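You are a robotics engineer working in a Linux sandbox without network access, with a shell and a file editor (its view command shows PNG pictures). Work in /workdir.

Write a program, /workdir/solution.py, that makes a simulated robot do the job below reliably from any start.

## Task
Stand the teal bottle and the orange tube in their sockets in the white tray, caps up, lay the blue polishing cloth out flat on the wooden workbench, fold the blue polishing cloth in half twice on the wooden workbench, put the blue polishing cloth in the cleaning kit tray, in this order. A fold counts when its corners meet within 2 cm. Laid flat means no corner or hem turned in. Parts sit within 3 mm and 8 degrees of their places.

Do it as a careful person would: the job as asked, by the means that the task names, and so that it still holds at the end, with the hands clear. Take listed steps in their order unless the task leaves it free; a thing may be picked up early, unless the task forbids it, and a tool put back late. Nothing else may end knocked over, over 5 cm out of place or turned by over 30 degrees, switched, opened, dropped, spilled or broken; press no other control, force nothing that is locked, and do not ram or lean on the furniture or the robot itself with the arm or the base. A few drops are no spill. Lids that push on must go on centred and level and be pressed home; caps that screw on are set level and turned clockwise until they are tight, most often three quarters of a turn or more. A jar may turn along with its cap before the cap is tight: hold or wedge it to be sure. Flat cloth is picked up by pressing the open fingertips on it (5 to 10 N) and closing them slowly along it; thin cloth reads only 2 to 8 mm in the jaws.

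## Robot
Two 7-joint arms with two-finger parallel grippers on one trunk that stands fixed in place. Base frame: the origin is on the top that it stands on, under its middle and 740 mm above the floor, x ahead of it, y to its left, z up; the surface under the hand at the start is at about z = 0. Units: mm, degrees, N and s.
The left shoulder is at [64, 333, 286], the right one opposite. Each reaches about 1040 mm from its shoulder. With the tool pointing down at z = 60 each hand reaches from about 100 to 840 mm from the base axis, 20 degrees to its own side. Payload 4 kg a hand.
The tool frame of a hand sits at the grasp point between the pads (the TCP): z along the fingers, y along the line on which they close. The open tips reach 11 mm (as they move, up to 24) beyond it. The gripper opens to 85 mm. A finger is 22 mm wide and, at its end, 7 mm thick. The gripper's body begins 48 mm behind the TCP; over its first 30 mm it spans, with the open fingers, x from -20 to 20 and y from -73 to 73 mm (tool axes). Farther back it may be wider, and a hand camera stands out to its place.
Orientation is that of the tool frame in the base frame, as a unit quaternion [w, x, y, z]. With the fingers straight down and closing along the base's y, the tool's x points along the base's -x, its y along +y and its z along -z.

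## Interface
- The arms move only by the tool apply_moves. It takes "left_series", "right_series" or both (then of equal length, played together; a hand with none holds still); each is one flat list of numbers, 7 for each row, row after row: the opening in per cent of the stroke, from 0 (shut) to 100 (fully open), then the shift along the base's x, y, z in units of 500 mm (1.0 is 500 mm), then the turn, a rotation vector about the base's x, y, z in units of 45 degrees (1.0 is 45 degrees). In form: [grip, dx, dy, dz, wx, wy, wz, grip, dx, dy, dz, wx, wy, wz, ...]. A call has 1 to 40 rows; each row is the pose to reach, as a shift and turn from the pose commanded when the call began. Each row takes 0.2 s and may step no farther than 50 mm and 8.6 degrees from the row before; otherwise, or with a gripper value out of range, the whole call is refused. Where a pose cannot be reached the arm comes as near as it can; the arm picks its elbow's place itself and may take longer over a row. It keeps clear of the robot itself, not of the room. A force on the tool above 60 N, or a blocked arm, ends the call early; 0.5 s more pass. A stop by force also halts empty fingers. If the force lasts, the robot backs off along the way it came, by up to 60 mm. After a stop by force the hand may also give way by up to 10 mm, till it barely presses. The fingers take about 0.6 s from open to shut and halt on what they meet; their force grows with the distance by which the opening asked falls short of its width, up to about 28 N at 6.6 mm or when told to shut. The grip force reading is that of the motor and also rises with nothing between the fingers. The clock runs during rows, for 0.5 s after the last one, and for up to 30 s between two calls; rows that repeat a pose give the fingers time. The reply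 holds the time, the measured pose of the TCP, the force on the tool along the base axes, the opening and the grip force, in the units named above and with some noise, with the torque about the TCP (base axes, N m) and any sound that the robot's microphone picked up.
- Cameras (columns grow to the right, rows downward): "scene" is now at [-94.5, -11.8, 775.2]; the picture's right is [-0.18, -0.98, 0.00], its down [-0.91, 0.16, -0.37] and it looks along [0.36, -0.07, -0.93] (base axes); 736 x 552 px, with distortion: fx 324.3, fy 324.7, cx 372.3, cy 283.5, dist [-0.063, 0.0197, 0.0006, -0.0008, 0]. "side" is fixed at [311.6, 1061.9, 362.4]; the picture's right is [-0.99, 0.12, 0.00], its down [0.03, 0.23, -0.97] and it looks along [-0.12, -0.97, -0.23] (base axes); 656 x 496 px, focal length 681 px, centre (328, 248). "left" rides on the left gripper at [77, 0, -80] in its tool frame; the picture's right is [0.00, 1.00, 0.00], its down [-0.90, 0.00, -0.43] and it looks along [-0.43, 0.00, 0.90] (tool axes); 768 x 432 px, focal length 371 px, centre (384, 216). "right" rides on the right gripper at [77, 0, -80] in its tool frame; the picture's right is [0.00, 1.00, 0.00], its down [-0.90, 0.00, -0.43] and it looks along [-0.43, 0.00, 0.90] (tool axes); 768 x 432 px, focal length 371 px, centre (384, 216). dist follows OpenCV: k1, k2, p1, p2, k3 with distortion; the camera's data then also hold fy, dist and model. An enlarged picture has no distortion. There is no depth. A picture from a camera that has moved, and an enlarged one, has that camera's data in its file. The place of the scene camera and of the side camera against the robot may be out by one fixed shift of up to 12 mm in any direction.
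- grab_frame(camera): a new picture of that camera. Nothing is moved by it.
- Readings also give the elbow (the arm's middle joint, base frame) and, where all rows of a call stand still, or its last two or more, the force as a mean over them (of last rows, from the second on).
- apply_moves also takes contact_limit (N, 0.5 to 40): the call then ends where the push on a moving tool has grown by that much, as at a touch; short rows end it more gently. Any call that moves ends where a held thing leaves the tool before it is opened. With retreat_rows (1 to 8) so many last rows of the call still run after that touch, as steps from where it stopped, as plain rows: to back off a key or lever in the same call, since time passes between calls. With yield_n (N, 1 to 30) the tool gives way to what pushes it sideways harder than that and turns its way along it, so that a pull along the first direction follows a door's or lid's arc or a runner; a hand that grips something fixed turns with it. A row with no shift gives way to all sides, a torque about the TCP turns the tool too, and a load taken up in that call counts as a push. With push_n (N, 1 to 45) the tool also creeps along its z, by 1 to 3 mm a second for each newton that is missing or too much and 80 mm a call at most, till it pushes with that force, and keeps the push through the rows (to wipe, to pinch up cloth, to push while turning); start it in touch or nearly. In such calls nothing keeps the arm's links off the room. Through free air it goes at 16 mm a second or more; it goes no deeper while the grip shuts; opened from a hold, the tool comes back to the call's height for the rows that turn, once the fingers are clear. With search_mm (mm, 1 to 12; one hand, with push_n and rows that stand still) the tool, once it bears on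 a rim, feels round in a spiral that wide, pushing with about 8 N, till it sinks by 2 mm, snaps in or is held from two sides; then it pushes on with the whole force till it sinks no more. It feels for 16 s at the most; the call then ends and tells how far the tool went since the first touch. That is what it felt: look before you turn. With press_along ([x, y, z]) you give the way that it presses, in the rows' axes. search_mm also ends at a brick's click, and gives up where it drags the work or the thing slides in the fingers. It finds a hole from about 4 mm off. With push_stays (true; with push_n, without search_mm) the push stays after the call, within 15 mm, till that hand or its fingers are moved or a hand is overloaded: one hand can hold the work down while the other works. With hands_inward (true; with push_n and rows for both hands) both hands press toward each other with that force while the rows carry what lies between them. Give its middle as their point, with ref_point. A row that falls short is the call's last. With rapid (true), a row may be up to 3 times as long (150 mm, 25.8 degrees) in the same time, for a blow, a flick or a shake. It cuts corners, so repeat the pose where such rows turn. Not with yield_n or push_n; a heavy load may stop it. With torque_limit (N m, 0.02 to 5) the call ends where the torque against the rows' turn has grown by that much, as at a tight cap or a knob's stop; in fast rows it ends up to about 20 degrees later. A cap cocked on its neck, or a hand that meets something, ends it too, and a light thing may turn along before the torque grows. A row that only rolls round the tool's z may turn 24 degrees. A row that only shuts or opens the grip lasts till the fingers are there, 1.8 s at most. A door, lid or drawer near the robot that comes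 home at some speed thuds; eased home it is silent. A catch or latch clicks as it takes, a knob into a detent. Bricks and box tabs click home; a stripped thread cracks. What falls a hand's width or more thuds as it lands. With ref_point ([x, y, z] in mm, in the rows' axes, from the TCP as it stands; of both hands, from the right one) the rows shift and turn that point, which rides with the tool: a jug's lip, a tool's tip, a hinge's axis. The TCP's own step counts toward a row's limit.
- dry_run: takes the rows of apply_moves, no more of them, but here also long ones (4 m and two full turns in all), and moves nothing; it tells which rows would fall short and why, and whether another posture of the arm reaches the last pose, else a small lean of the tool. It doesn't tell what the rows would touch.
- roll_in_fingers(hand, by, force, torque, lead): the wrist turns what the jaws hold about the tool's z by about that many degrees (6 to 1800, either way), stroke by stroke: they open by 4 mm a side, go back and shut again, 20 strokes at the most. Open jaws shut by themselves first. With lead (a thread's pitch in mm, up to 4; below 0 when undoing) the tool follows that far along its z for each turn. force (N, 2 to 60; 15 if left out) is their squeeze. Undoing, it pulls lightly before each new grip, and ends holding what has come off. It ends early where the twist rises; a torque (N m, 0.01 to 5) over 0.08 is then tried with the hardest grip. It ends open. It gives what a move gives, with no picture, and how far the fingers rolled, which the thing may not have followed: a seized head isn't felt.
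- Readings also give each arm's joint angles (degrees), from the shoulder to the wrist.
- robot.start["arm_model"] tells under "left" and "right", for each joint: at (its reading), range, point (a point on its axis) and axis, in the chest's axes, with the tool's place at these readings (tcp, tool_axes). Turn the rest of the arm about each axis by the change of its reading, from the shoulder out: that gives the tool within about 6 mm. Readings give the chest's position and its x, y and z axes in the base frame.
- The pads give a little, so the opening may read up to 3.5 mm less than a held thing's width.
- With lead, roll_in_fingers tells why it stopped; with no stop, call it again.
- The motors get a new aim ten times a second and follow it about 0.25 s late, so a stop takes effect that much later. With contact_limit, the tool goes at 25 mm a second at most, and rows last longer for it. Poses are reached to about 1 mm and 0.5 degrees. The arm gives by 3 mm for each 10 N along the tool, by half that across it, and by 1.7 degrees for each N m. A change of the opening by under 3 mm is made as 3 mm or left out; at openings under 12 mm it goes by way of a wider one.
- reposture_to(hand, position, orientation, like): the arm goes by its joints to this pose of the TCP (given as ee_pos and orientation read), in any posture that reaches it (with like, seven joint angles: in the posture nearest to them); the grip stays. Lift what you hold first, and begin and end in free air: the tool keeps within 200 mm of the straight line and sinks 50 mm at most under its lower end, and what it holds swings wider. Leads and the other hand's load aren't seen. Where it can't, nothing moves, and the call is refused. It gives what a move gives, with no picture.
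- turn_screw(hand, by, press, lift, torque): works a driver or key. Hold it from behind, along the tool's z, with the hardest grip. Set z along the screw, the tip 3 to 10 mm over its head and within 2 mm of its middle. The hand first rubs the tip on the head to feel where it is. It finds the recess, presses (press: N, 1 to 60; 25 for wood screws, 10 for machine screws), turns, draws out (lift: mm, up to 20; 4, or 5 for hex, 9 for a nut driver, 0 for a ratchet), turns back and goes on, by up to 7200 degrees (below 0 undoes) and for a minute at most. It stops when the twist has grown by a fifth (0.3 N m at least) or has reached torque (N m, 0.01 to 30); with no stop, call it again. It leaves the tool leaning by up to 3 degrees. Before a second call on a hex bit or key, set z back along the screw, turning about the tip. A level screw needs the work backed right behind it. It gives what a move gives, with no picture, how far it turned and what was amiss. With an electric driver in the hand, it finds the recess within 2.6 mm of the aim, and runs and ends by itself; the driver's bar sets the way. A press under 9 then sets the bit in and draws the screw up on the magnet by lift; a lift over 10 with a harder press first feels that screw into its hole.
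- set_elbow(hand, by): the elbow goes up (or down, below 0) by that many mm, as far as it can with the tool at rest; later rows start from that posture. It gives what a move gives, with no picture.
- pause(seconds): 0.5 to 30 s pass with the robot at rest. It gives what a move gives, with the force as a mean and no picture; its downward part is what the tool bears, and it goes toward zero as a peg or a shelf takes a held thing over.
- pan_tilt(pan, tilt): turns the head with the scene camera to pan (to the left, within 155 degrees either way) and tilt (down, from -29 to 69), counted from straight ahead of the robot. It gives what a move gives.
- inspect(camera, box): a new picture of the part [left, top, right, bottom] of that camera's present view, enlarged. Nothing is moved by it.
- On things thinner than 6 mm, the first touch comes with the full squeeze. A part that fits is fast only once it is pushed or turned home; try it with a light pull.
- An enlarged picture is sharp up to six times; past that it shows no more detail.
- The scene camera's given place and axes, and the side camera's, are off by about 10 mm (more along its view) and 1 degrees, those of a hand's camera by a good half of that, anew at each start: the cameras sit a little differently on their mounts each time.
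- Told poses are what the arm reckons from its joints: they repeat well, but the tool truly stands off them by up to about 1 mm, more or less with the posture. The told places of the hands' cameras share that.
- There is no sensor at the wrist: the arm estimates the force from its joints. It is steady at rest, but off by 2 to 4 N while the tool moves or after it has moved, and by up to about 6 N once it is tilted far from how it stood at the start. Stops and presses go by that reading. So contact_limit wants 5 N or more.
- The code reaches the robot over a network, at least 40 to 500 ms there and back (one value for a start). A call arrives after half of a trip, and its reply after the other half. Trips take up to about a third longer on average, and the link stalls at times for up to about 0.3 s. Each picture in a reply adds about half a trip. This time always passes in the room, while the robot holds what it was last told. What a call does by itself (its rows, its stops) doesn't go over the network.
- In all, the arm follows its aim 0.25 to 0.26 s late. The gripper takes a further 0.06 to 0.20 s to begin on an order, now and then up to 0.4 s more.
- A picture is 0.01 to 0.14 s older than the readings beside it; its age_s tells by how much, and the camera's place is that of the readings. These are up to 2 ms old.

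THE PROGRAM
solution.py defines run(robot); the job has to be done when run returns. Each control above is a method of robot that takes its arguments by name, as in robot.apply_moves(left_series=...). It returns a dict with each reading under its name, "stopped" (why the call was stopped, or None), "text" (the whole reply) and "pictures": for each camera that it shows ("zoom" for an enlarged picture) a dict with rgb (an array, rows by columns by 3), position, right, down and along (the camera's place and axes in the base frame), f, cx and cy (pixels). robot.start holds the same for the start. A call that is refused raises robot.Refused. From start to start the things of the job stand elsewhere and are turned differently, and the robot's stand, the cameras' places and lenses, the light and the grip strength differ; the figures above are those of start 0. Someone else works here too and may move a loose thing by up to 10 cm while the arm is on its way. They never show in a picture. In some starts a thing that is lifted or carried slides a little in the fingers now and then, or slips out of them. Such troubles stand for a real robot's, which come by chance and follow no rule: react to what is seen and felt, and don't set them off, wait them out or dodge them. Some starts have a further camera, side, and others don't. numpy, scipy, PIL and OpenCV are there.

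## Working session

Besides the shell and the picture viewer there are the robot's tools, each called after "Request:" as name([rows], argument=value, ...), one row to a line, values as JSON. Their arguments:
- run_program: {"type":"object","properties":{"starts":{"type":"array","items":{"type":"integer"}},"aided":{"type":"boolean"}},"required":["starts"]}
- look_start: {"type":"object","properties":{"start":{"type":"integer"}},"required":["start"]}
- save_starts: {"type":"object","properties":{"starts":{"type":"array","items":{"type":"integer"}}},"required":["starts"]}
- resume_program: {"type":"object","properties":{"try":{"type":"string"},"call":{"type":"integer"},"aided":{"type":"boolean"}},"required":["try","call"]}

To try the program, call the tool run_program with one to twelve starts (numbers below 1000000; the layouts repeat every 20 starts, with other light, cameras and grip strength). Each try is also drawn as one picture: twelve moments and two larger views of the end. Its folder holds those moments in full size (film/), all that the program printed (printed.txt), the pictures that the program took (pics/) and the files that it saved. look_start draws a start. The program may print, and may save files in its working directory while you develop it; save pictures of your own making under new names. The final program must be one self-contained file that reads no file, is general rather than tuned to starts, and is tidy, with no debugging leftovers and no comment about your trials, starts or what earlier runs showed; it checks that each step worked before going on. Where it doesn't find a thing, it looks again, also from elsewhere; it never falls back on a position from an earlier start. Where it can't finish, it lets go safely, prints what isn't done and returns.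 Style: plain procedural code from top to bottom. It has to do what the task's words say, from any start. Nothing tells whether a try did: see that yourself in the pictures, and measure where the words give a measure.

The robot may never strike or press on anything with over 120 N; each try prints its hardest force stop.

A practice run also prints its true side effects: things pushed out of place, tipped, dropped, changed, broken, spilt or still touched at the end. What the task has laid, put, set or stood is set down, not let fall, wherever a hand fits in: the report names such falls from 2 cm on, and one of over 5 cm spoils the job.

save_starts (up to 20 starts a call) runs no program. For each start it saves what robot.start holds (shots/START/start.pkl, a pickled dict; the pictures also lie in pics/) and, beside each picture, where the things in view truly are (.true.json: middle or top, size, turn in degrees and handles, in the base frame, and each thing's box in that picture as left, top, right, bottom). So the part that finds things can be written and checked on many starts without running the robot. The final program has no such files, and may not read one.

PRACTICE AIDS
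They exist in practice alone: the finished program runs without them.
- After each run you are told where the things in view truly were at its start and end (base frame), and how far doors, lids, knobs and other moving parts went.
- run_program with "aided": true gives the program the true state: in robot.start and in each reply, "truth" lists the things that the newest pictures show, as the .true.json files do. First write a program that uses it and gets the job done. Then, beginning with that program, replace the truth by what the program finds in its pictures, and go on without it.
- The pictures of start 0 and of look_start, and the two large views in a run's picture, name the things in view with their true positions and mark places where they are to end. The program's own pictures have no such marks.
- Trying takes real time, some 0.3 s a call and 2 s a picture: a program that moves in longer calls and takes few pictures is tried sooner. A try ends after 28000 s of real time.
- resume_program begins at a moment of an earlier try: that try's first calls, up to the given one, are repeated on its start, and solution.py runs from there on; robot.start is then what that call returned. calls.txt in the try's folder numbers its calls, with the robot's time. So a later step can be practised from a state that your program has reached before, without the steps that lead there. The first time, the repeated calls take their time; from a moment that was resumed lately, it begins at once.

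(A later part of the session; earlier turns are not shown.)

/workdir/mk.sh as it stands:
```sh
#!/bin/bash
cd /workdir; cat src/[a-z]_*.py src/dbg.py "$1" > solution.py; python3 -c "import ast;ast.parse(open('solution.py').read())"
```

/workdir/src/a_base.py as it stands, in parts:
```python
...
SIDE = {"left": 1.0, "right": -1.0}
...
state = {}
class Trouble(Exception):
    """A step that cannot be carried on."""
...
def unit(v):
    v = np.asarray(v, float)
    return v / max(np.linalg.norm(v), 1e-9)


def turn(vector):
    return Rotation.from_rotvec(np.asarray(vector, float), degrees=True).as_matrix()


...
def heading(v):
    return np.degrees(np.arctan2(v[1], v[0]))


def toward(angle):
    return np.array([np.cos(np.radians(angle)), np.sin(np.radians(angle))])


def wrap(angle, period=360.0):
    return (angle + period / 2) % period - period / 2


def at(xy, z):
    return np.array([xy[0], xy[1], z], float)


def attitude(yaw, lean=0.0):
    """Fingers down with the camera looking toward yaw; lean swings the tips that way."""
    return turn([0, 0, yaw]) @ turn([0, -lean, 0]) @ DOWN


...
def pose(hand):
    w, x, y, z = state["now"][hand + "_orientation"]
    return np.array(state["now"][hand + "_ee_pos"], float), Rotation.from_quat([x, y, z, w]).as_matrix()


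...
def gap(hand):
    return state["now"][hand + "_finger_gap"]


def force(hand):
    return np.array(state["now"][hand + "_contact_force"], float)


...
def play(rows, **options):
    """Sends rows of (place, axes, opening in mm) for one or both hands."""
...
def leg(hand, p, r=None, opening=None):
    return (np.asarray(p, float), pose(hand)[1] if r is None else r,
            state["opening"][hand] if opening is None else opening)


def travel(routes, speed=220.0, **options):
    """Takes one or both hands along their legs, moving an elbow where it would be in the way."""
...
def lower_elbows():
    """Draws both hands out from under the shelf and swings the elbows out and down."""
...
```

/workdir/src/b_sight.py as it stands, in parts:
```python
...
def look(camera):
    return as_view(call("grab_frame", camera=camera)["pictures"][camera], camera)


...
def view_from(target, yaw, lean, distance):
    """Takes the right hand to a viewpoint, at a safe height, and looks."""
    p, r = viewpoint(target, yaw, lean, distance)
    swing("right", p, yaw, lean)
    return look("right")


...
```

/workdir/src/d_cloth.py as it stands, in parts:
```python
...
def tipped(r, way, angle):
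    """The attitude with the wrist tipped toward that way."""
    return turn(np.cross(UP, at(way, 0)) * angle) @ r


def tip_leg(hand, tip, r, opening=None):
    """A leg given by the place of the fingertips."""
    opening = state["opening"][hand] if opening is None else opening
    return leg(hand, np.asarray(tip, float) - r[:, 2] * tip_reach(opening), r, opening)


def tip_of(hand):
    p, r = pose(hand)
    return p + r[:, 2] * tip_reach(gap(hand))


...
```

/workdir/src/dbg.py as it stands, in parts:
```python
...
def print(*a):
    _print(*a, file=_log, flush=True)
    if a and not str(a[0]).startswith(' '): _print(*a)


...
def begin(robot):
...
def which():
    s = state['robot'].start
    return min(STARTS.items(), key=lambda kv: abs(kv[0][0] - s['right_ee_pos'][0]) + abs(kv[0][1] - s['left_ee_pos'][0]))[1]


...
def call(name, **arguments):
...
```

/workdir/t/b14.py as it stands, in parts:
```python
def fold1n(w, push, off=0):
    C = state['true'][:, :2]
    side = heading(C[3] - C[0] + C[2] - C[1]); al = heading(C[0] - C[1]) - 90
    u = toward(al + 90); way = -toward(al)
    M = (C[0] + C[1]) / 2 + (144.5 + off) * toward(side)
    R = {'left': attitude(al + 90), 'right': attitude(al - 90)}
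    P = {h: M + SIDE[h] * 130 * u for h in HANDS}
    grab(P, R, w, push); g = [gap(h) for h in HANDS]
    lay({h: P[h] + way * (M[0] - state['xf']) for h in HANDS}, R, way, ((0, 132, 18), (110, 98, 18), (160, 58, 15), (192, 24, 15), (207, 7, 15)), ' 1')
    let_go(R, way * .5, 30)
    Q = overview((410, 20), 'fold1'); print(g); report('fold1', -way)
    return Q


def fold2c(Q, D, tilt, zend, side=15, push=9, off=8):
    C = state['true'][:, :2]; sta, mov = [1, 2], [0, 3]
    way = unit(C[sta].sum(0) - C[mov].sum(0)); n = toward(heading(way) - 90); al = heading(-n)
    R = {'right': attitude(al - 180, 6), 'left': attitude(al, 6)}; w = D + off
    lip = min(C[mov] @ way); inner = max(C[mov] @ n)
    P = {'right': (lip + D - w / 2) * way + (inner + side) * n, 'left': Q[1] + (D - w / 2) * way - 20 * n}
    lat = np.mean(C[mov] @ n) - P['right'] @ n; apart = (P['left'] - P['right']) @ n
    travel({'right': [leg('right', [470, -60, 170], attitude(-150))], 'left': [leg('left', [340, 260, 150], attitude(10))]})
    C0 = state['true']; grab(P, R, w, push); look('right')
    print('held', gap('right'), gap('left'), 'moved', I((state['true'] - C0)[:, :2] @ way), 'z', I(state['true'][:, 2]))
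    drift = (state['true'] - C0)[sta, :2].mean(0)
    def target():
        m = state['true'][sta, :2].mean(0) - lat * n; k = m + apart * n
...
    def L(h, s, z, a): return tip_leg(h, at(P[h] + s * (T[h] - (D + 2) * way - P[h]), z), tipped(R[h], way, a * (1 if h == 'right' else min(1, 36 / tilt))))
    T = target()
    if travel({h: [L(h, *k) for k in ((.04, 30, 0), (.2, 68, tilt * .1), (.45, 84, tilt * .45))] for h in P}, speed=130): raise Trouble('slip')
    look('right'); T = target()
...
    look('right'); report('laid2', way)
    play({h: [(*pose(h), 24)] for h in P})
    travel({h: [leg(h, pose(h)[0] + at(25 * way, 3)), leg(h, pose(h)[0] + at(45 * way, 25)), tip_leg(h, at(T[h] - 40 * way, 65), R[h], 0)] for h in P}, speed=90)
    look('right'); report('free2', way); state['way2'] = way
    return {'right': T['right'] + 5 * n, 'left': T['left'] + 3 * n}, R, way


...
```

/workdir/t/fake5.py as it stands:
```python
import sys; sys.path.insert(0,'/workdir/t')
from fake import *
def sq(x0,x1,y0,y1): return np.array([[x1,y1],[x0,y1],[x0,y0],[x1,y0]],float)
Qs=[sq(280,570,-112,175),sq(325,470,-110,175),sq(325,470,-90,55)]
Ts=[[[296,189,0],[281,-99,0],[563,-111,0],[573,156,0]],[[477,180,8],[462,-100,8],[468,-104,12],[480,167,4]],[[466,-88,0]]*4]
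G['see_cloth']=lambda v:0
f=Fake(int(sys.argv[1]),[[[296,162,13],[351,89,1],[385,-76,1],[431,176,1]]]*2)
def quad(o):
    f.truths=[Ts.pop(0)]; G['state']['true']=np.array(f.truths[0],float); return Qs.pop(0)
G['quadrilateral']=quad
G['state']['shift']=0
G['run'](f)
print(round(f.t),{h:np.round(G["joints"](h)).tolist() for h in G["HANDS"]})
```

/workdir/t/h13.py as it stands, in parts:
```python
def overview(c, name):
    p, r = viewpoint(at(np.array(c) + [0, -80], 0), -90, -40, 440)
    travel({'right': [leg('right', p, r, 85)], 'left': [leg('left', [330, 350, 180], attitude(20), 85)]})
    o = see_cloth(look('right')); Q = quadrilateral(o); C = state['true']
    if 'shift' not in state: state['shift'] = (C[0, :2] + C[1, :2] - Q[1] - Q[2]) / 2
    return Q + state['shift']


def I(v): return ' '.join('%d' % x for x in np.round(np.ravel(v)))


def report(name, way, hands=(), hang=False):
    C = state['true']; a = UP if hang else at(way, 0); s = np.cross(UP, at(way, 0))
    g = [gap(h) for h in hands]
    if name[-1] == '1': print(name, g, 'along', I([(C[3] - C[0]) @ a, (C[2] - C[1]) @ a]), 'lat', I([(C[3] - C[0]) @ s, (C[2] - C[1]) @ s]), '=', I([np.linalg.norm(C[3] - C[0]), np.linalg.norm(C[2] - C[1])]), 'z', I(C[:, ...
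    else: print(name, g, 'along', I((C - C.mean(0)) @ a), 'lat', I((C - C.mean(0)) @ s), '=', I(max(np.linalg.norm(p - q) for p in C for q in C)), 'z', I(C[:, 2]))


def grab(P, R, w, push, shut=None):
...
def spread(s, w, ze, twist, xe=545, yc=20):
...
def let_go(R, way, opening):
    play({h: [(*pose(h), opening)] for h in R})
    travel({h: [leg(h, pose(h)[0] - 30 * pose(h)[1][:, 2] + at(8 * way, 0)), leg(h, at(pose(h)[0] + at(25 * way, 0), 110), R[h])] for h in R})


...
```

View /workdir/v/a.png

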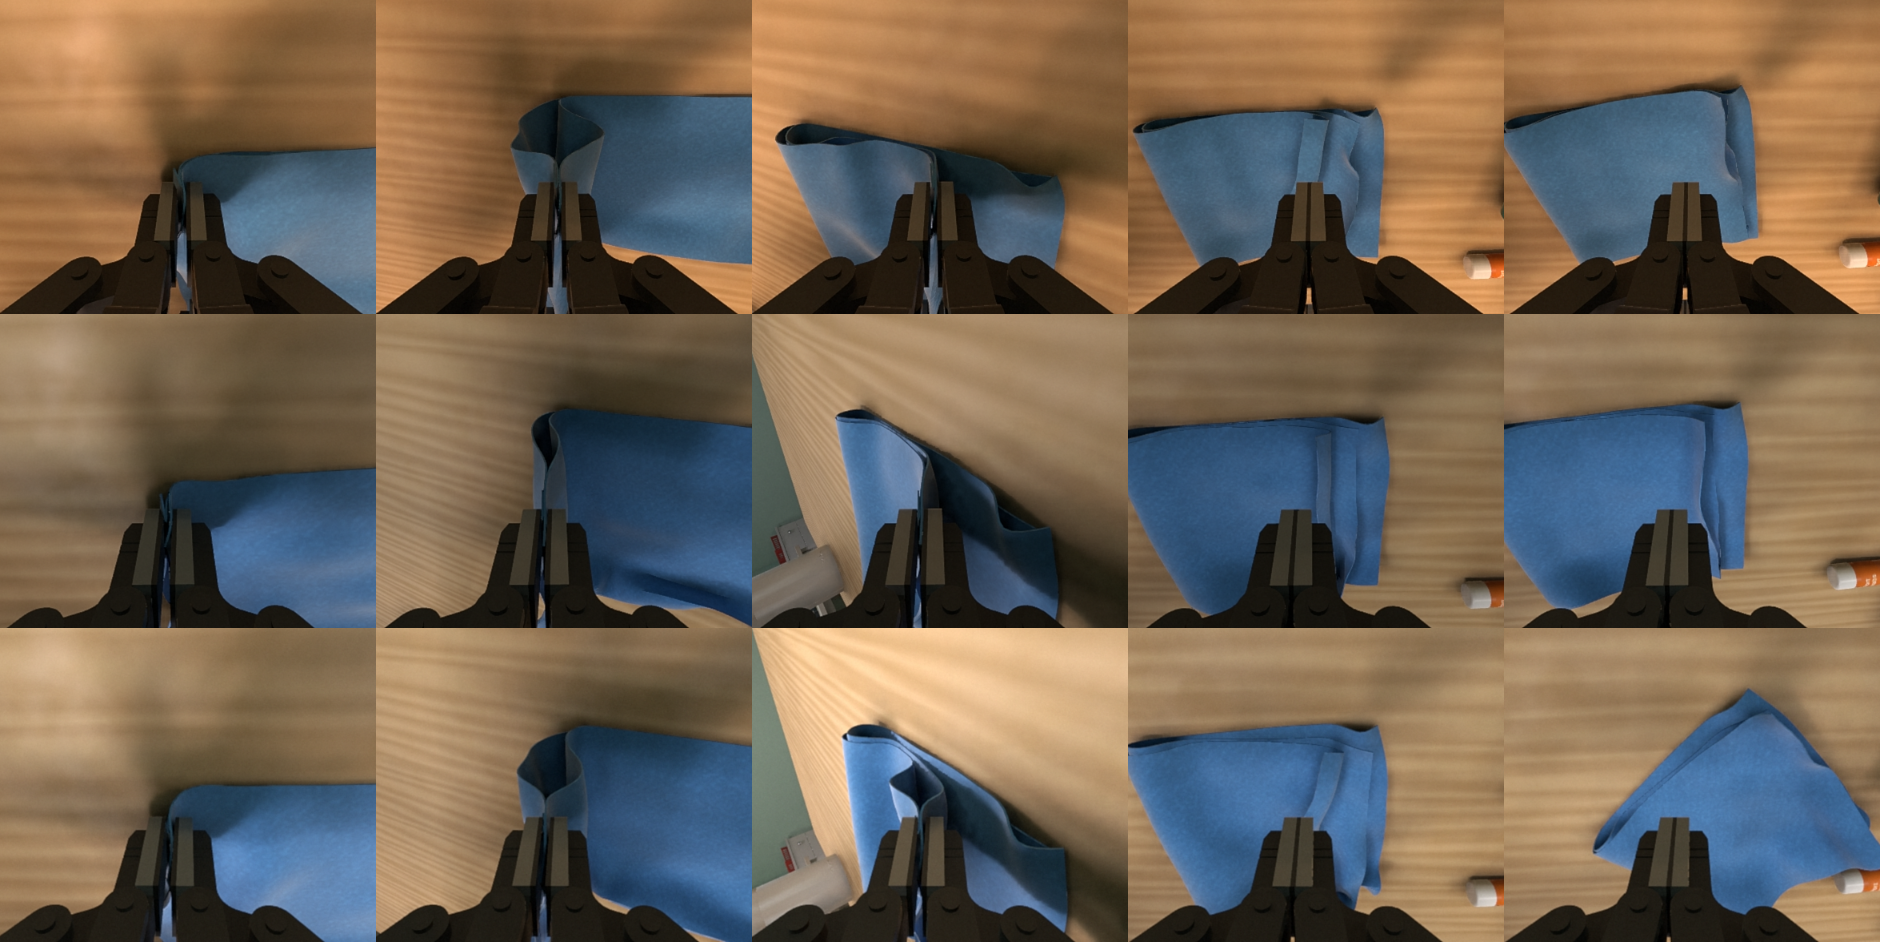

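```bash
cd /workdir && python3 - <<'E'
import cv2,glob,numpy as np
rows=[]
for k in (1,7,11):
    F=sorted(glob.glob(f'/workdir/runs/030_start{k}/pics/*_right.png'))
    print([f[-13:-10] for f in F])
    def crop(f):
        im=cv2.imread(f); h=cv2.cvtColor(im,cv2.COLOR_BGR2HSV); m=(h[...,0]>90)&(h[...,0]<125)&(h[...,1]>60)
        ys,xs=np.nonzero(m); cx,cy=int(np.median(xs)),int(np.median(ys)); r=100
        c=cv2.getRectSubPix(im,(2*r,2*r),(cx,cy)); c=cv2.resize(c,(470,470),interpolation=cv2.INTER_CUBIC)
        return np.clip((c/255.)**0.8*300,0,255).astype(np.uint8)
    def near(f):
        c=cv2.resize(cv2.imread(f)[90:320,300:530],(470,470),interpolation=cv2.INTER_CUBIC); return np.clip((c/255.)**0.8*300,0,255).astype(np.uint8)
    rows.append(np.hstack([near(F[7]),near(F[8]),crop(F[9]),crop(F[-1])]))
cv2.imwrite('/workdir/v/a.png',np.vstack(rows))
E
grep TRUTH runs/030_start11/log.txt | tail -11
```

```text
['000', '021', '038', '044', '046', '048', '052', '057', '062', '066', '070', '074', '080']
['000', '020', '036', '042', '044', '047', '050', '054', '059', '064', '068', '071', '077']
['000', '020', '036', '042', '044', '047', '050', '054', '059', '064', '068', '071', '077']
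  TRUTH [[474, 174, 1], [460, -116, 1], [460, -121, 1], [471, 162, 2]] open 0.46 top 26.0
  TRUTH [[465, 159, 1], [462, -93, 1], [464, -95, 1], [459, 158, 29]] open 0.42 top 29.0
  TRUTH [[463, 63, 76], [462, -91, 1], [465, -94, 1], [457, 52, 102]] open 0.3 top 102.0
  TRUTH [[460, -45, 21], [464, -91, 1], [467, -93, 1], [453, -67, 37]] open 0.24 top 37.0
  TRUTH [[461, -64, 15], [465, -91, 1], [469, -94, 1], [457, -91, 9]] open 0.25 top 43.0
  TRUTH [[466, -102, 19], [471, -90, 1], [476, -92, 1], [463, -99, 6]] open 0.24 top 42.0
  TRUTH [[476, -102, 18], [477, -94, 1], [484, -94, 1], [474, -104, 6]] open 0.24 top 41.0
  TRUTH [[476, -102, 18], [477, -94, 1], [484, -94, 1], [474, -104, 6]] open 0.24 top 41.0
  TRUTH [[443, -124, 33], [446, -86, 3], [435, -91, 10], [442, -118, 25]] open 0.17 top 42.0
  TRUTH [[212, -419, 145], [227, -389, 106], [218, -390, 117], [212, -414, 137]] open 0.11 top 153.0
  TRUTH [[427, -419, 27], [416, -408, 5], [414, -403, 5], [424, -416, 20]] open 0.22 top 35.0
```

View /workdir/v/a.png

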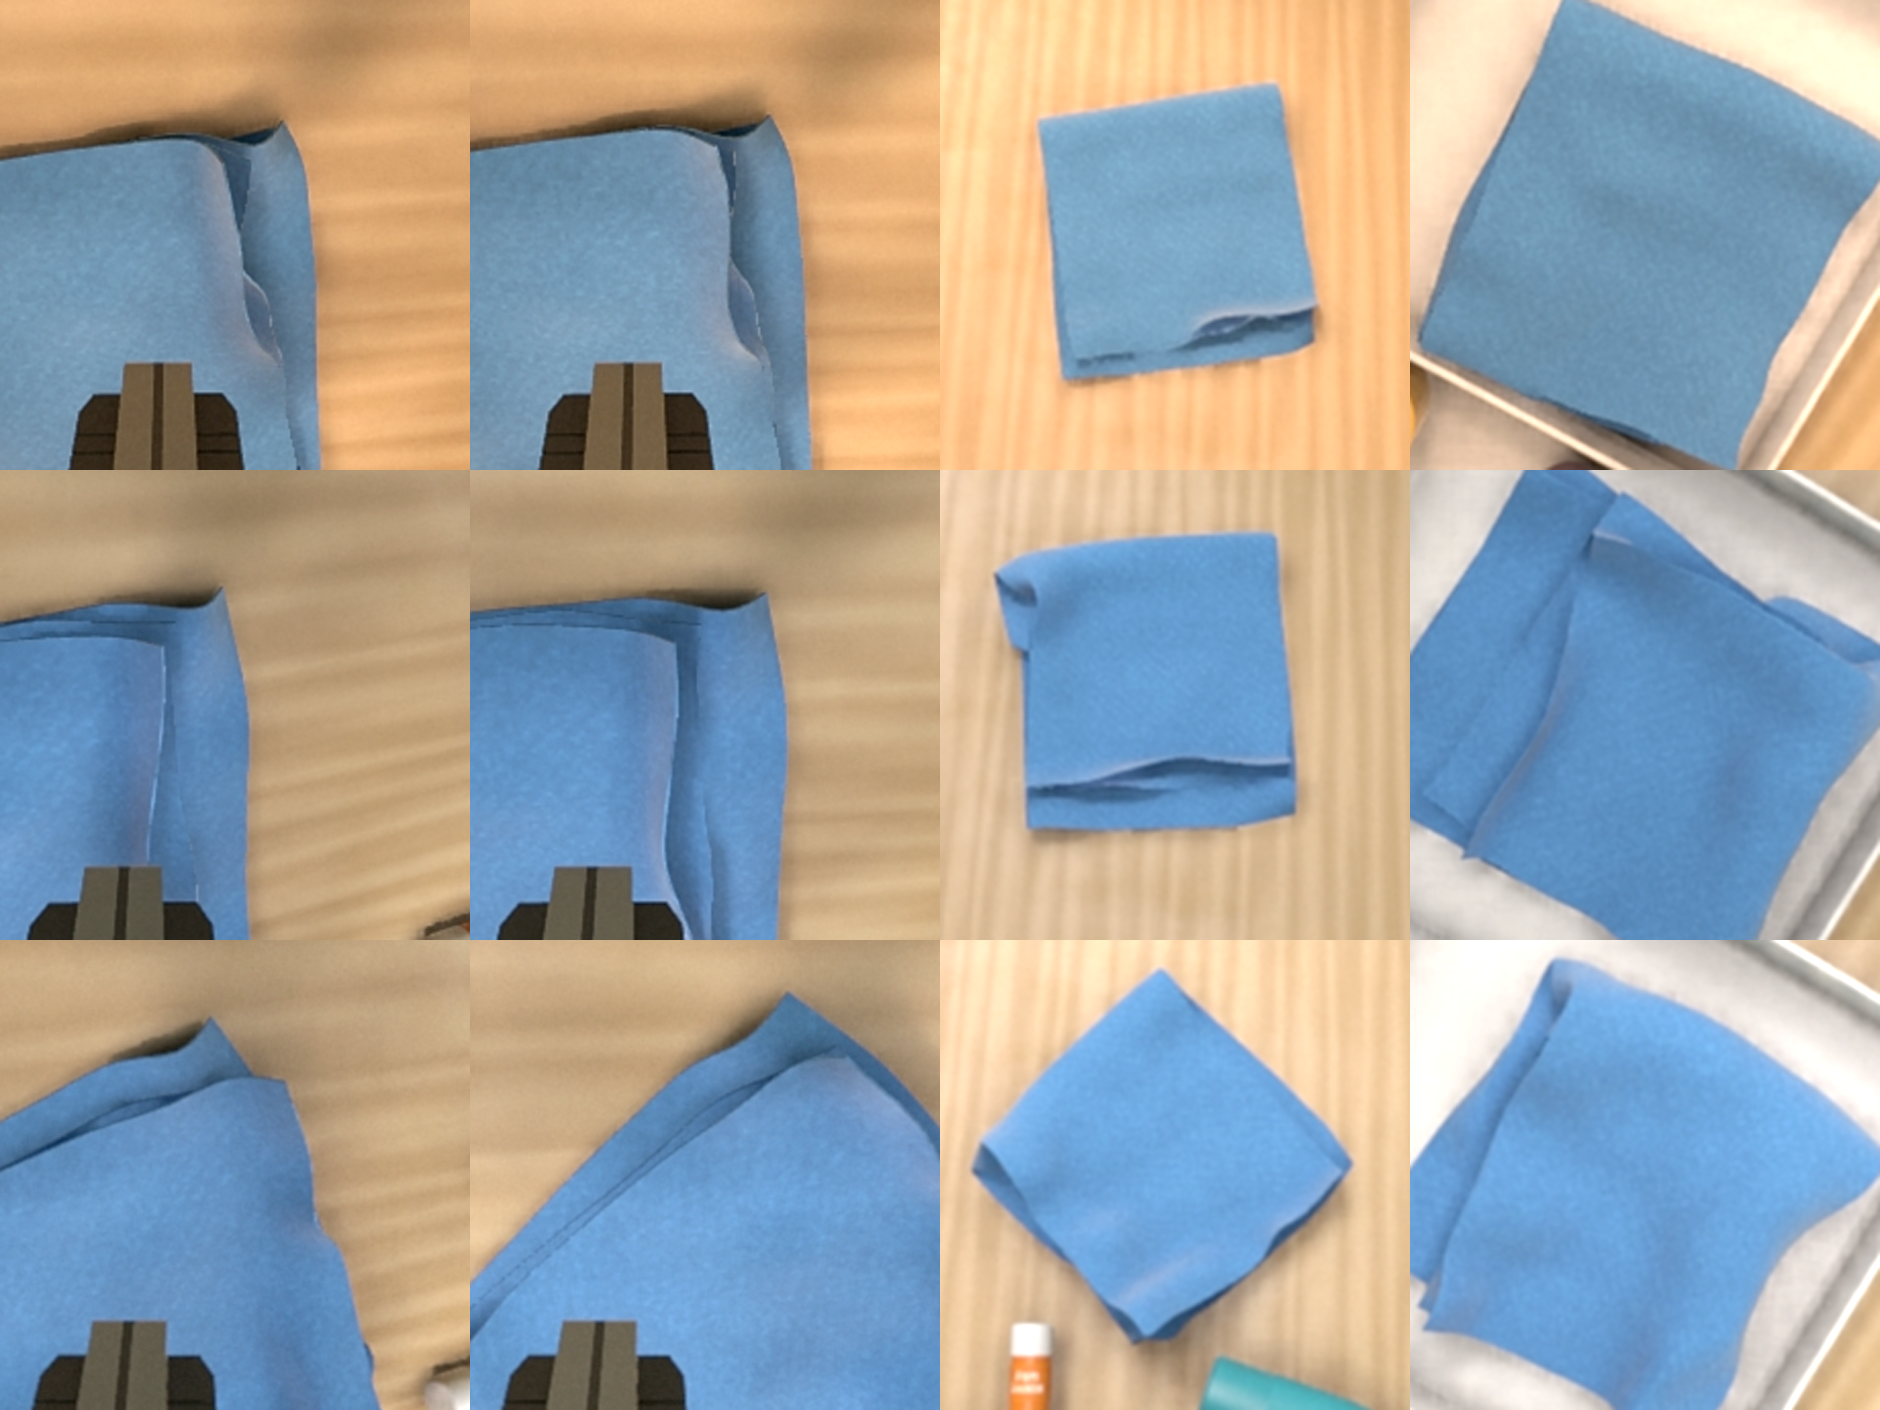

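```bash
cd /workdir
python3 - <<'E'
s=open('t/b14.py').read()
a=s.index("def fold1n"); b=s.index("def fold2c")
s=s[a:b]+'''def fold2c(Q, D, off, roll, over, tilt=55, zend=21, side=15, push=9):
    C = state['true'][:, :2]; sta, mov = [1, 2], [0, 3]
    way = unit(C[sta].sum(0) - C[mov].sum(0)); n = toward(heading(way) - 90); al = heading(-n)
    R = {'right': attitude(al - 180, 6), 'left': attitude(al, 6)}; w = D + off
    lip = min(C[mov] @ way); inner = max(C[mov] @ n)
    P = {'right': (lip + D - w / 2) * way + (inner + side) * n, 'left': Q[1] + (D - w / 2) * way - 20 * n}
    lat = np.mean(C[mov] @ n) - P['right'] @ n; apart = (P['left'] - P['right']) @ n
    travel({'right': [leg('right', [470, -60, 170], attitude(-150))], 'left': [leg('left', [340, 260, 150], attitude(10))]})
    C0 = state['true']; grab(P, {h: tipped(R[h], way, -roll) for h in R}, w, push); look('right')
    print('held', gap('right'), gap('left'), 'moved', I((state['true'] - C0)[:, :2] @ way), 'z', I(state['true'][:, 2]))
    drift = (state['true'] - C0)[sta, :2].mean(0)
    def target():
        m = state['true'][sta, :2].mean(0) - lat * n; k = m + apart * n
        return {'right': m, 'left': k + way * ((Q[2] + drift - k) @ way)}
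    def L(h, s, z, a): return tip_leg(h, at(P[h] + s * (T[h] - (D - over) * way - P[h]), z), tipped(R[h], way, a * (1 if h == 'right' else min(1, 36 / tilt))))
    T = target()
    if travel({h: [L(h, *k) for k in ((.04, 30, 0), (.2, 68, tilt * .1), (.45, 84, tilt * .45))] for h in P}, speed=130): raise Trouble('slip')
    look('right'); T = target()
    if travel({h: [L(h, *k) for k in ((.7, 72, tilt * .8), (.9, 42, tilt * .93), (1, zend, tilt))] for h in P}, speed=120): raise Trouble('slip')
    look('right'); report('laid2', way)
    play({h: [(*pose(h), 24)] for h in P})
    travel({h: [leg(h, pose(h)[0] + at(25 * way, 6)), leg(h, pose(h)[0] + at(45 * way, 30)), tip_leg(h, at(T[h] - 50 * way, 65), R[h], 0)] for h in P}, speed=110)
    look('right'); report('free2', way); state['way2'] = way
    return {'right': T['right'] + 2 * n, 'left': T['left'] - 8 * n}, R, way


def sweep(T, R, way, tilt, z, dwell):
    R = {h: tipped(R[h], way, -tilt) for h in R}; s = np.sin(np.radians(tilt))
    def L(h, x, z, o): return tip_leg(h, at(T[h] + x * way, z), R[h], o)
    travel({h: [L(h, -72, 55, 0), L(h, -72, z + 7 * s, 0)] for h in R}, speed=160)
    f = I([force(h)[2] for h in R])
    play({h: [L(h, -72 + o / 2, z + (7 + o / 2) * s, o) for o in np.arange(1, 10) * 80 / 9] for h in R})
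    travel({h: [L(h, -32, 50, 80), L(h, -10, 55, 0)] for h in R})
    look('right'); report('open F%s  2' % f, way)
    h = 'right'; R[h] = tipped(R[h], way, tilt + 15)
    travel({h: [L(h, -4, 35, 0), L(h, -4, 2, 0)]}, speed=100); f = force(h)[2]
    call('pause', seconds=dwell); look('right'); report('pressing F%d 2' % f, way)
    travel({h: [L(h, -4, 55, 0)]}); look('right'); report('pressed2', way)


def to_tray4(Q, D, w, shut, roll, centre):
    C0 = state['true']; S = C0[:, :2].mean(0); way2 = state['way2']
    if max(np.linalg.norm(p - q) for p in C0 for q in C0) > 40: return
    lead = toward(heading(Q[3] - Q[2]) - 90); n = toward(heading(lead) + 90); al = heading(n)
    lip = C0[1, :2] @ lead; width = (Q[3] - Q[2]) @ n
    P = {'left': (lip - D + w / 2) * lead + (min(C0[:, :2] @ n) - 15) * n, 'right': Q[2] + (w / 2 - D) * lead + 20 * n}
    apart = (P['left'] - P['right']) @ n
    R = {'right': attitude(al, 6), 'left': attitude(al + 180, 6)}
    travel({'left': [leg('left', [470, 200, 150], attitude(150))], 'right': [leg('right', [330, -100, 170], attitude(-20))]})
    grab(P, {h: tipped(R[h], lead, roll) for h in R}, w, 10, {h: shut for h in P})
    look('right'); print('held', gap('left'), gap('right')); report('pinch3', way2)
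    hang = 150 - D + 10; mid = (P['left'] + P['right']) / 2
    def L(h, o, z, spin, a, out):
        d = toward(heading(lead) + spin); side = toward(al + spin) * SIDE[h]
        return tip_leg(h, at(o + side * apart / 2, z), tipped(tipped(turn([0, 0, spin]) @ R[h], d, a), side, out))
    spin = wrap(-heading(lead)); X = np.array([1., 0]); e = 72 - D + 4
    route = ((mid - 20 * lead, 80, 0, 0, 0), (mid - 30 * lead, hang + 50, 0, 0, 0), ((mid + centre) / 2 - 30 * X, hang + 55, spin / 2, 12, 4), (centre - 120 * X, hang + 50, spin, 30, 8), (centre - 120 * X, hang + 20, spin, 30, 8))
    if travel({h: [L(h, *k) for k in route] for h in P}, speed=150): raise Trouble('slip')
    look('right')
    if travel({h: [L(h, centre + x * X, z, spin, a, 4) for x, z, a in ((-70, hang, 28), (e - 45, 58, 25), (e, 22, 25))] for h in P}, speed=110): raise Trouble('slip')
    look('right'); print(I(state['true']))
    R = {h: turn([0, 0, spin]) @ R[h] for h in R}
    play({h: [(*pose(h), 36)] for h in R})
    travel({h: [leg(h, pose(h)[0] - 60 * pose(h)[1][:, 2])] for h in R})
    travel({'left': [leg('left', [420, 0, 200], attitude(200))]})
    view_from(at(centre, 0), -60, -20, 330)
    C = state['true'][:, :2]; c, s = toward(-spin); C = (C - C.mean(0)) @ np.array([[c, s], [-s, c]]) + S
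    state['true'] = np.c_[C, state['true'][:, 2]]; report('tray2', way2)


ORDER = [0, 1, 2, 4, 5, 6, 7, 8, 9, 10, 11, 12]
WALL = 660


def run(robot):
    begin(robot)
    i = ORDER.index(which())
    v = (((40, 8, 4, 6), (40, -4, 2, 6), (46, 8, 4, 6))[i % 3], ((4, 3.5, 5), (6, 3, .5))[i // 3 % 2],
         ((46, 54, 0, 5), (56, 64, 7, 5), (80, 80, 9, 2), (46, 54, 6, 5))[i % 4])
    print('V', v)
    try:
        lower_elbows(); state['xf'] = 352
        spread(7, 54, 24, 25)
        Q = fold1n(68, 9)
        T, R, way = fold2c(Q, *v[0])
        sweep(T, R, way, *v[1])
        travel({'left': [leg('left', [330, 250, 150], attitude(20), 85)], 'right': [leg('right', [450, -100, 170], attitude(-140), 85)]})
        Q = overview((410, -10), 'fold2')
        to_tray4(Q, *v[2], np.array([340., -353]))
    except Trouble as e:
        print('TROUBLE', e)
'''
open('t/b15.py','w').write(s)
s=open('t/fake5.py').read()
s=s.replace("[[466,-88,0]]*4]","[[466,-88,0]]*4]")
open('t/fake5.py','w').write(s)
E
cat t/h13.py t/b15.py > t/s15.py; ./mk.sh t/s15.py; cd /tmp; for k in 0 1 2 4; do python3 /workdir/t/fake5.py $k 2>&1 | cut -c1-150 | grep -E "^(V|TROU|tray|[0-9]|.*Error|pinch)"; done; tail -12 /tmp/log.txt | cut -c1-150
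```

```text
V ((40, 8, 4, 6), (4, 3.5, 5), (46, 54, 0, 5))
pinch3 [] along 0 0 0 0 lat 0 0 0 0 = 0 z 0 0 0 0
TROUBLE an arm has no way to its next pose
128 {'left': [41.0, 64.0, -54.0, 43.0, 20.0, 89.0, -144.0], 'right': [-52.0, 93.0, -135.0, 122.0, 42.0, 114.0, 161.0]}
V ((40, -4, 2, 6), (4, 3.5, 5), (56, 64, 7, 5))
pinch3 [] along 0 0 0 0 lat 0 0 0 0 = 0 z 0 0 0 0
TROUBLE an arm has no way to its next pose
128 {'left': [41.0, 64.0, -53.0, 45.0, 20.0, 87.0, -143.0], 'right': [-53.0, 94.0, -133.0, 123.0, 44.0, 112.0, 163.0]}
V ((46, 8, 4, 6), (4, 3.5, 5), (80, 80, 9, 2))
pinch3 [] along 0 0 0 0 lat 0 0 0 0 = 0 z 0 0 0 0
TROUBLE an arm has no way to its next pose
128 {'left': [39.0, 65.0, -53.0, 48.0, 21.0, 84.0, -143.0], 'right': [-56.0, 93.0, -126.0, 125.0, 47.0, 107.0, 167.0]}
V ((40, 8, 4, 6), (6, 3, 0.5), (46, 54, 6, 5))
pinch3 [] along 0 0 0 0 lat 0 0 0 0 = 0 z 0 0 0 0
TROUBLE an arm has no way to its next pose
124 {'left': [41.0, 64.0, -53.0, 43.0, 20.0, 89.0, -144.0], 'right': [-52.0, 93.0, -135.0, 122.0, 42.0, 114.0, 161.0]}
  TRUTH [[477, 180, 8], [462, -100, 8], [468, -104, 12], [480, 167, 4]] open 0 top 0
  elbow left -50 17 17
  t111 l p[454 218 154] g85.0 F[0 0 0] el547 r p[ 339 -113  187] g85.0 F[0 0 0] el445 
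  t112 l p[470 200 150] g85.0 F[0 0 0] el553 r p[ 330 -100  170] g85.0 F[0 0 0] el449 
  t115 l p[453 -71  28] g54.0 F[0 0 0] el444 r p[343 -73  28] g54.0 F[0 0 0] el340 
  t117 l p[453 -71  28] g6.0 F[0 0 0] el444 r p[343 -73  28] g6.0 F[0 0 0] el340 
  TRUTH [[466, -88, 0], [466, -88, 0], [466, -88, 0], [466, -88, 0]] open 0 top 0
held 6.0 6.0
pinch3 [] along 0 0 0 0 lat 0 0 0 0 = 0 z 0 0 0 0
  elbow right 100 18 22
  t124 l p[ 297 -243  188] g6.0 F[0 0 0] el476 r p[ 262 -345  188] g6.0 F[0 0 0] el265 
TROUBLE an arm has no way to its next pose
```

```bash
cd /workdir && python3 - <<'E'
s=open('t/b15.py').read()
s=s.replace("tipped(tipped(turn([0, 0, spin]) @ R[h], d, a), side, out))","tipped(tipped(turn([0, 0, spin * (LAG if h == 'right' else 1)]) @ R[h], X, a), side, out))")
s=s.replace("spin = wrap(-heading(lead)); X","spin = wrap(-heading(lead)) - 8; X")
s=s.replace("spin / 2, 12, 4), (centre - 120 * X, hang + 50, spin, 30, 8), (centre - 120 * X, hang + 20, spin, 30, 8))","spin / 2, 12, 0), (centre - 110 * X, hang + 50, spin, 22, 0), (centre - 110 * X, hang + 20, spin, 22, 0))")
s=s.replace("z, spin, a, 4) for x, z, a in ((-70, hang, 28), (e - 45, 58, 25), (e, 22, 25))","z, spin, a, 0) for x, z, a in ((-70, hang, 22), (e - 45, 58, 22), (e, 22, 22))")
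s=s.replace("WALL = 660","WALL = 660\nLAG = .8")
open('t/b15.py','w').write(s)
E
cat t/h13.py t/b15.py > t/s15.py; ./mk.sh t/s15.py; cd /tmp; for k in 0 1 2 4; do python3 /workdir/t/fake5.py $k 2>&1 | cut -c1-150 | grep -E "^(TROU|tray|[0-9]|.*Error)"; done; tail -12 /tmp/log.txt | cut -c1-150
```

```text
TROUBLE an arm has no way to its next pose
131 {'left': [48.0, 64.0, -50.0, 39.0, 21.0, 88.0, -154.0], 'right': [-59.0, 81.0, -125.0, 125.0, 41.0, 110.0, 159.0]}
TROUBLE an arm has no way to its next pose
139 {'left': [50.0, 80.0, -46.0, 19.0, 22.0, 92.0, -146.0], 'right': [-55.0, 100.0, -113.0, 115.0, 67.0, 118.0, 176.0]}
TROUBLE an arm has no way to its next pose
133 {'left': [49.0, 70.0, -48.0, 39.0, 22.0, 82.0, -157.0], 'right': [-62.0, 90.0, -114.0, 126.0, 54.0, 110.0, 171.0]}
TROUBLE an arm has no way to its next pose
127 {'left': [48.0, 64.0, -50.0, 39.0, 20.0, 88.0, -153.0], 'right': [-59.0, 81.0, -125.0, 125.0, 41.0, 110.0, 159.0]}
  t111 l p[454 218 154] g85.0 F[0 0 0] el547 r p[ 339 -113  187] g85.0 F[0 0 0] el445 
  t112 l p[470 200 150] g85.0 F[0 0 0] el553 r p[ 330 -100  170] g85.0 F[0 0 0] el449 
  t115 l p[453 -71  28] g54.0 F[0 0 0] el444 r p[343 -73  28] g54.0 F[0 0 0] el340 
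  t117 l p[453 -71  28] g6.0 F[0 0 0] el444 r p[343 -73  28] g6.0 F[0 0 0] el340 
  TRUTH [[466, -88, 0], [466, -88, 0], [466, -88, 0], [466, -88, 0]] open 0 top 0
held 6.0 6.0
pinch3 [] along 0 0 0 0 lat 0 0 0 0 = 0 z 0 0 0 0
  elbow right 100 19 22
  t124 l p[ 286 -263  188] g6.0 F[0 0 0] el481 r p[ 251 -362  188] g6.0 F[0 0 0] el331 
  elbow right 50 1 3
  t127 l p[ 267 -280  187] g6.0 F[0 0 0] el476 r p[ 241 -385  188] g6.0 F[0 0 0] el359 
TROUBLE an arm has no way to its next pose
```

```bash
cd /workdir && python3 - <<'E'
s=open('t/b15.py').read()
a=s.index("def to_tray4"); b=s.index("ORDER = ")
s=s[:a]+'''def to_tray5(Q, kind, pos, D, w, shut, roll, centre):
    C0 = state['true']; S = C0[:, :2].mean(0); way2 = state['way2']
    if max(np.linalg.norm(p - q) for p in C0 for q in C0) > 40: return
    along = unit(Q[0 if kind == 'F' else 2] - Q[3]); lead = toward(heading(along) + (-90 if kind == 'F' else 90))
    lip = max(C0[1:3, :2] @ lead); yaw = heading(lead) - 90
    grab({'right': (lip - D + w / 2) * lead + (S @ along + pos) * along}, {'right': tipped(attitude(yaw), lead, roll)}, w, 10, {'right': shut})
    look('right'); print('held', gap('right')); report('pinch3', way2)
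    tail = 155 - D; X = np.array([1., 0]); spin = -90 - yaw; R = attitude(-90); c = centre + [0, (pos - 72) * (1 if kind == 'F' else -1)]
    def L(x, z, a): return tip_leg('right', at(c + x * X, z), tipped(R, X, a))
    t = tip_of('right')[:2]
    if travel({'right': [tip_leg('right', at(t - 25 * lead, 70), attitude(yaw)), tip_leg('right', at(t - 30 * lead, tail + 60), attitude(yaw)), tip_leg('right', at((t + c - 150 * X) / 2, tail + 60), tipped(attitude(yaw + spin / 2), X, 10)), L(-150, tail + 60, 22), L(-150, tail + 20, 25)]}, speed=150): raise Trouble('slip')
    look('right')
    if travel({'right': [L(-65, tail + 12, 25), L(40 - D, tail * .55, 25), L(76 - D, 21, 25)]}, speed=110): raise Trouble('slip')
    let_go({'right': R}, X * .3, 36)
    view_from(at(centre, 0), -60, -20, 330)
    C = state['true'][:, :2]; c, s = toward(-spin); C = (C - C.mean(0)) @ np.array([[c, s], [-s, c]]) + S
    state['true'] = np.c_[C, state['true'][:, 2]]; report('tray2', way2)


'''+s[b:]
s=s.replace("((46, 54, 0, 5), (56, 64, 7, 5), (80, 80, 9, 2), (46, 54, 6, 5))[i % 4]","(('F', 55, 46, 54, 0, 5), ('F', 55, 58, 66, 7, 5), ('F', 62, 80, 80, 9, 2), ('H', 55, 50, 58, 0, 5))[i % 4]").replace("to_tray4","to_tray5").replace("LAG = .8\n","")
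open('t/b15.py','w').write(s)
E
cat t/h13.py t/b15.py > t/s15.py; ./mk.sh t/s15.py; cd /tmp; for k in 0 1 2 4; do python3 /workdir/t/fake5.py $k 2>&1 | cut -c1-150 | grep -E "^(TROU|tray|[0-9]|.*Error)"; done; tail -12 /tmp/log.txt | cut -c1-150
```

```text
tray2 [] along 0 0 0 0 lat 0 0 0 0 = 0 z 0 0 0 0
128 {'left': [-57.0, 64.0, -113.0, 126.0, 56.0, 91.0, 86.0], 'right': [-59.0, 80.0, -125.0, 109.0, 49.0, 108.0, 54.0]}
tray2 [] along 0 0 0 0 lat 0 0 0 0 = 0 z 0 0 0 0
128 {'left': [-58.0, 63.0, -113.0, 126.0, 56.0, 91.0, 86.0], 'right': [-59.0, 80.0, -124.0, 109.0, 49.0, 107.0, 54.0]}
tray2 [] along 0 0 0 0 lat 0 0 0 0 = 0 z 0 0 0 0
128 {'left': [-57.0, 64.0, -114.0, 126.0, 56.0, 92.0, 85.0], 'right': [-60.0, 79.0, -123.0, 109.0, 48.0, 106.0, 56.0]}
tray2 [] along 0 0 0 0 lat 0 0 0 0 = 0 z 0 0 0 0
128 {'left': [-58.0, 63.0, -113.0, 126.0, 56.0, 91.0, 86.0], 'right': [-57.0, 82.0, -127.0, 109.0, 49.0, 110.0, 51.0]}
  TRUTH [[466, -88, 0], [466, -88, 0], [466, -88, 0], [466, -88, 0]] open 0 top 0
held 2.3
pinch3 [] along 0 0 0 0 lat 0 0 0 0 = 0 z 0 0 0 0
  t119 r p[ 200 -336  147] g2.3 F[0 0 0] el303 
  TRUTH [[466, -88, 0], [466, -88, 0], [466, -88, 0], [466, -88, 0]] open 0 top 0
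  elbow right 100 11 11
  t124 r p[ 376 -336   43] g2.3 F[0 0 0] el294 
  t125 r p[ 376 -336   43] g36.0 F[0 0 0] el294 
  t126 r p[ 384 -336  110] g36.0 F[0 0 0] el376 
  t128 r p[ 347 -364  227] g85.0 F[0 0 0] el347 
  TRUTH [[466, -88, 0], [466, -88, 0], [466, -88, 0], [466, -88, 0]] open 0 top 0
tray2 [] along 0 0 0 0 lat 0 0 0 0 = 0 z 0 0 0 0
```

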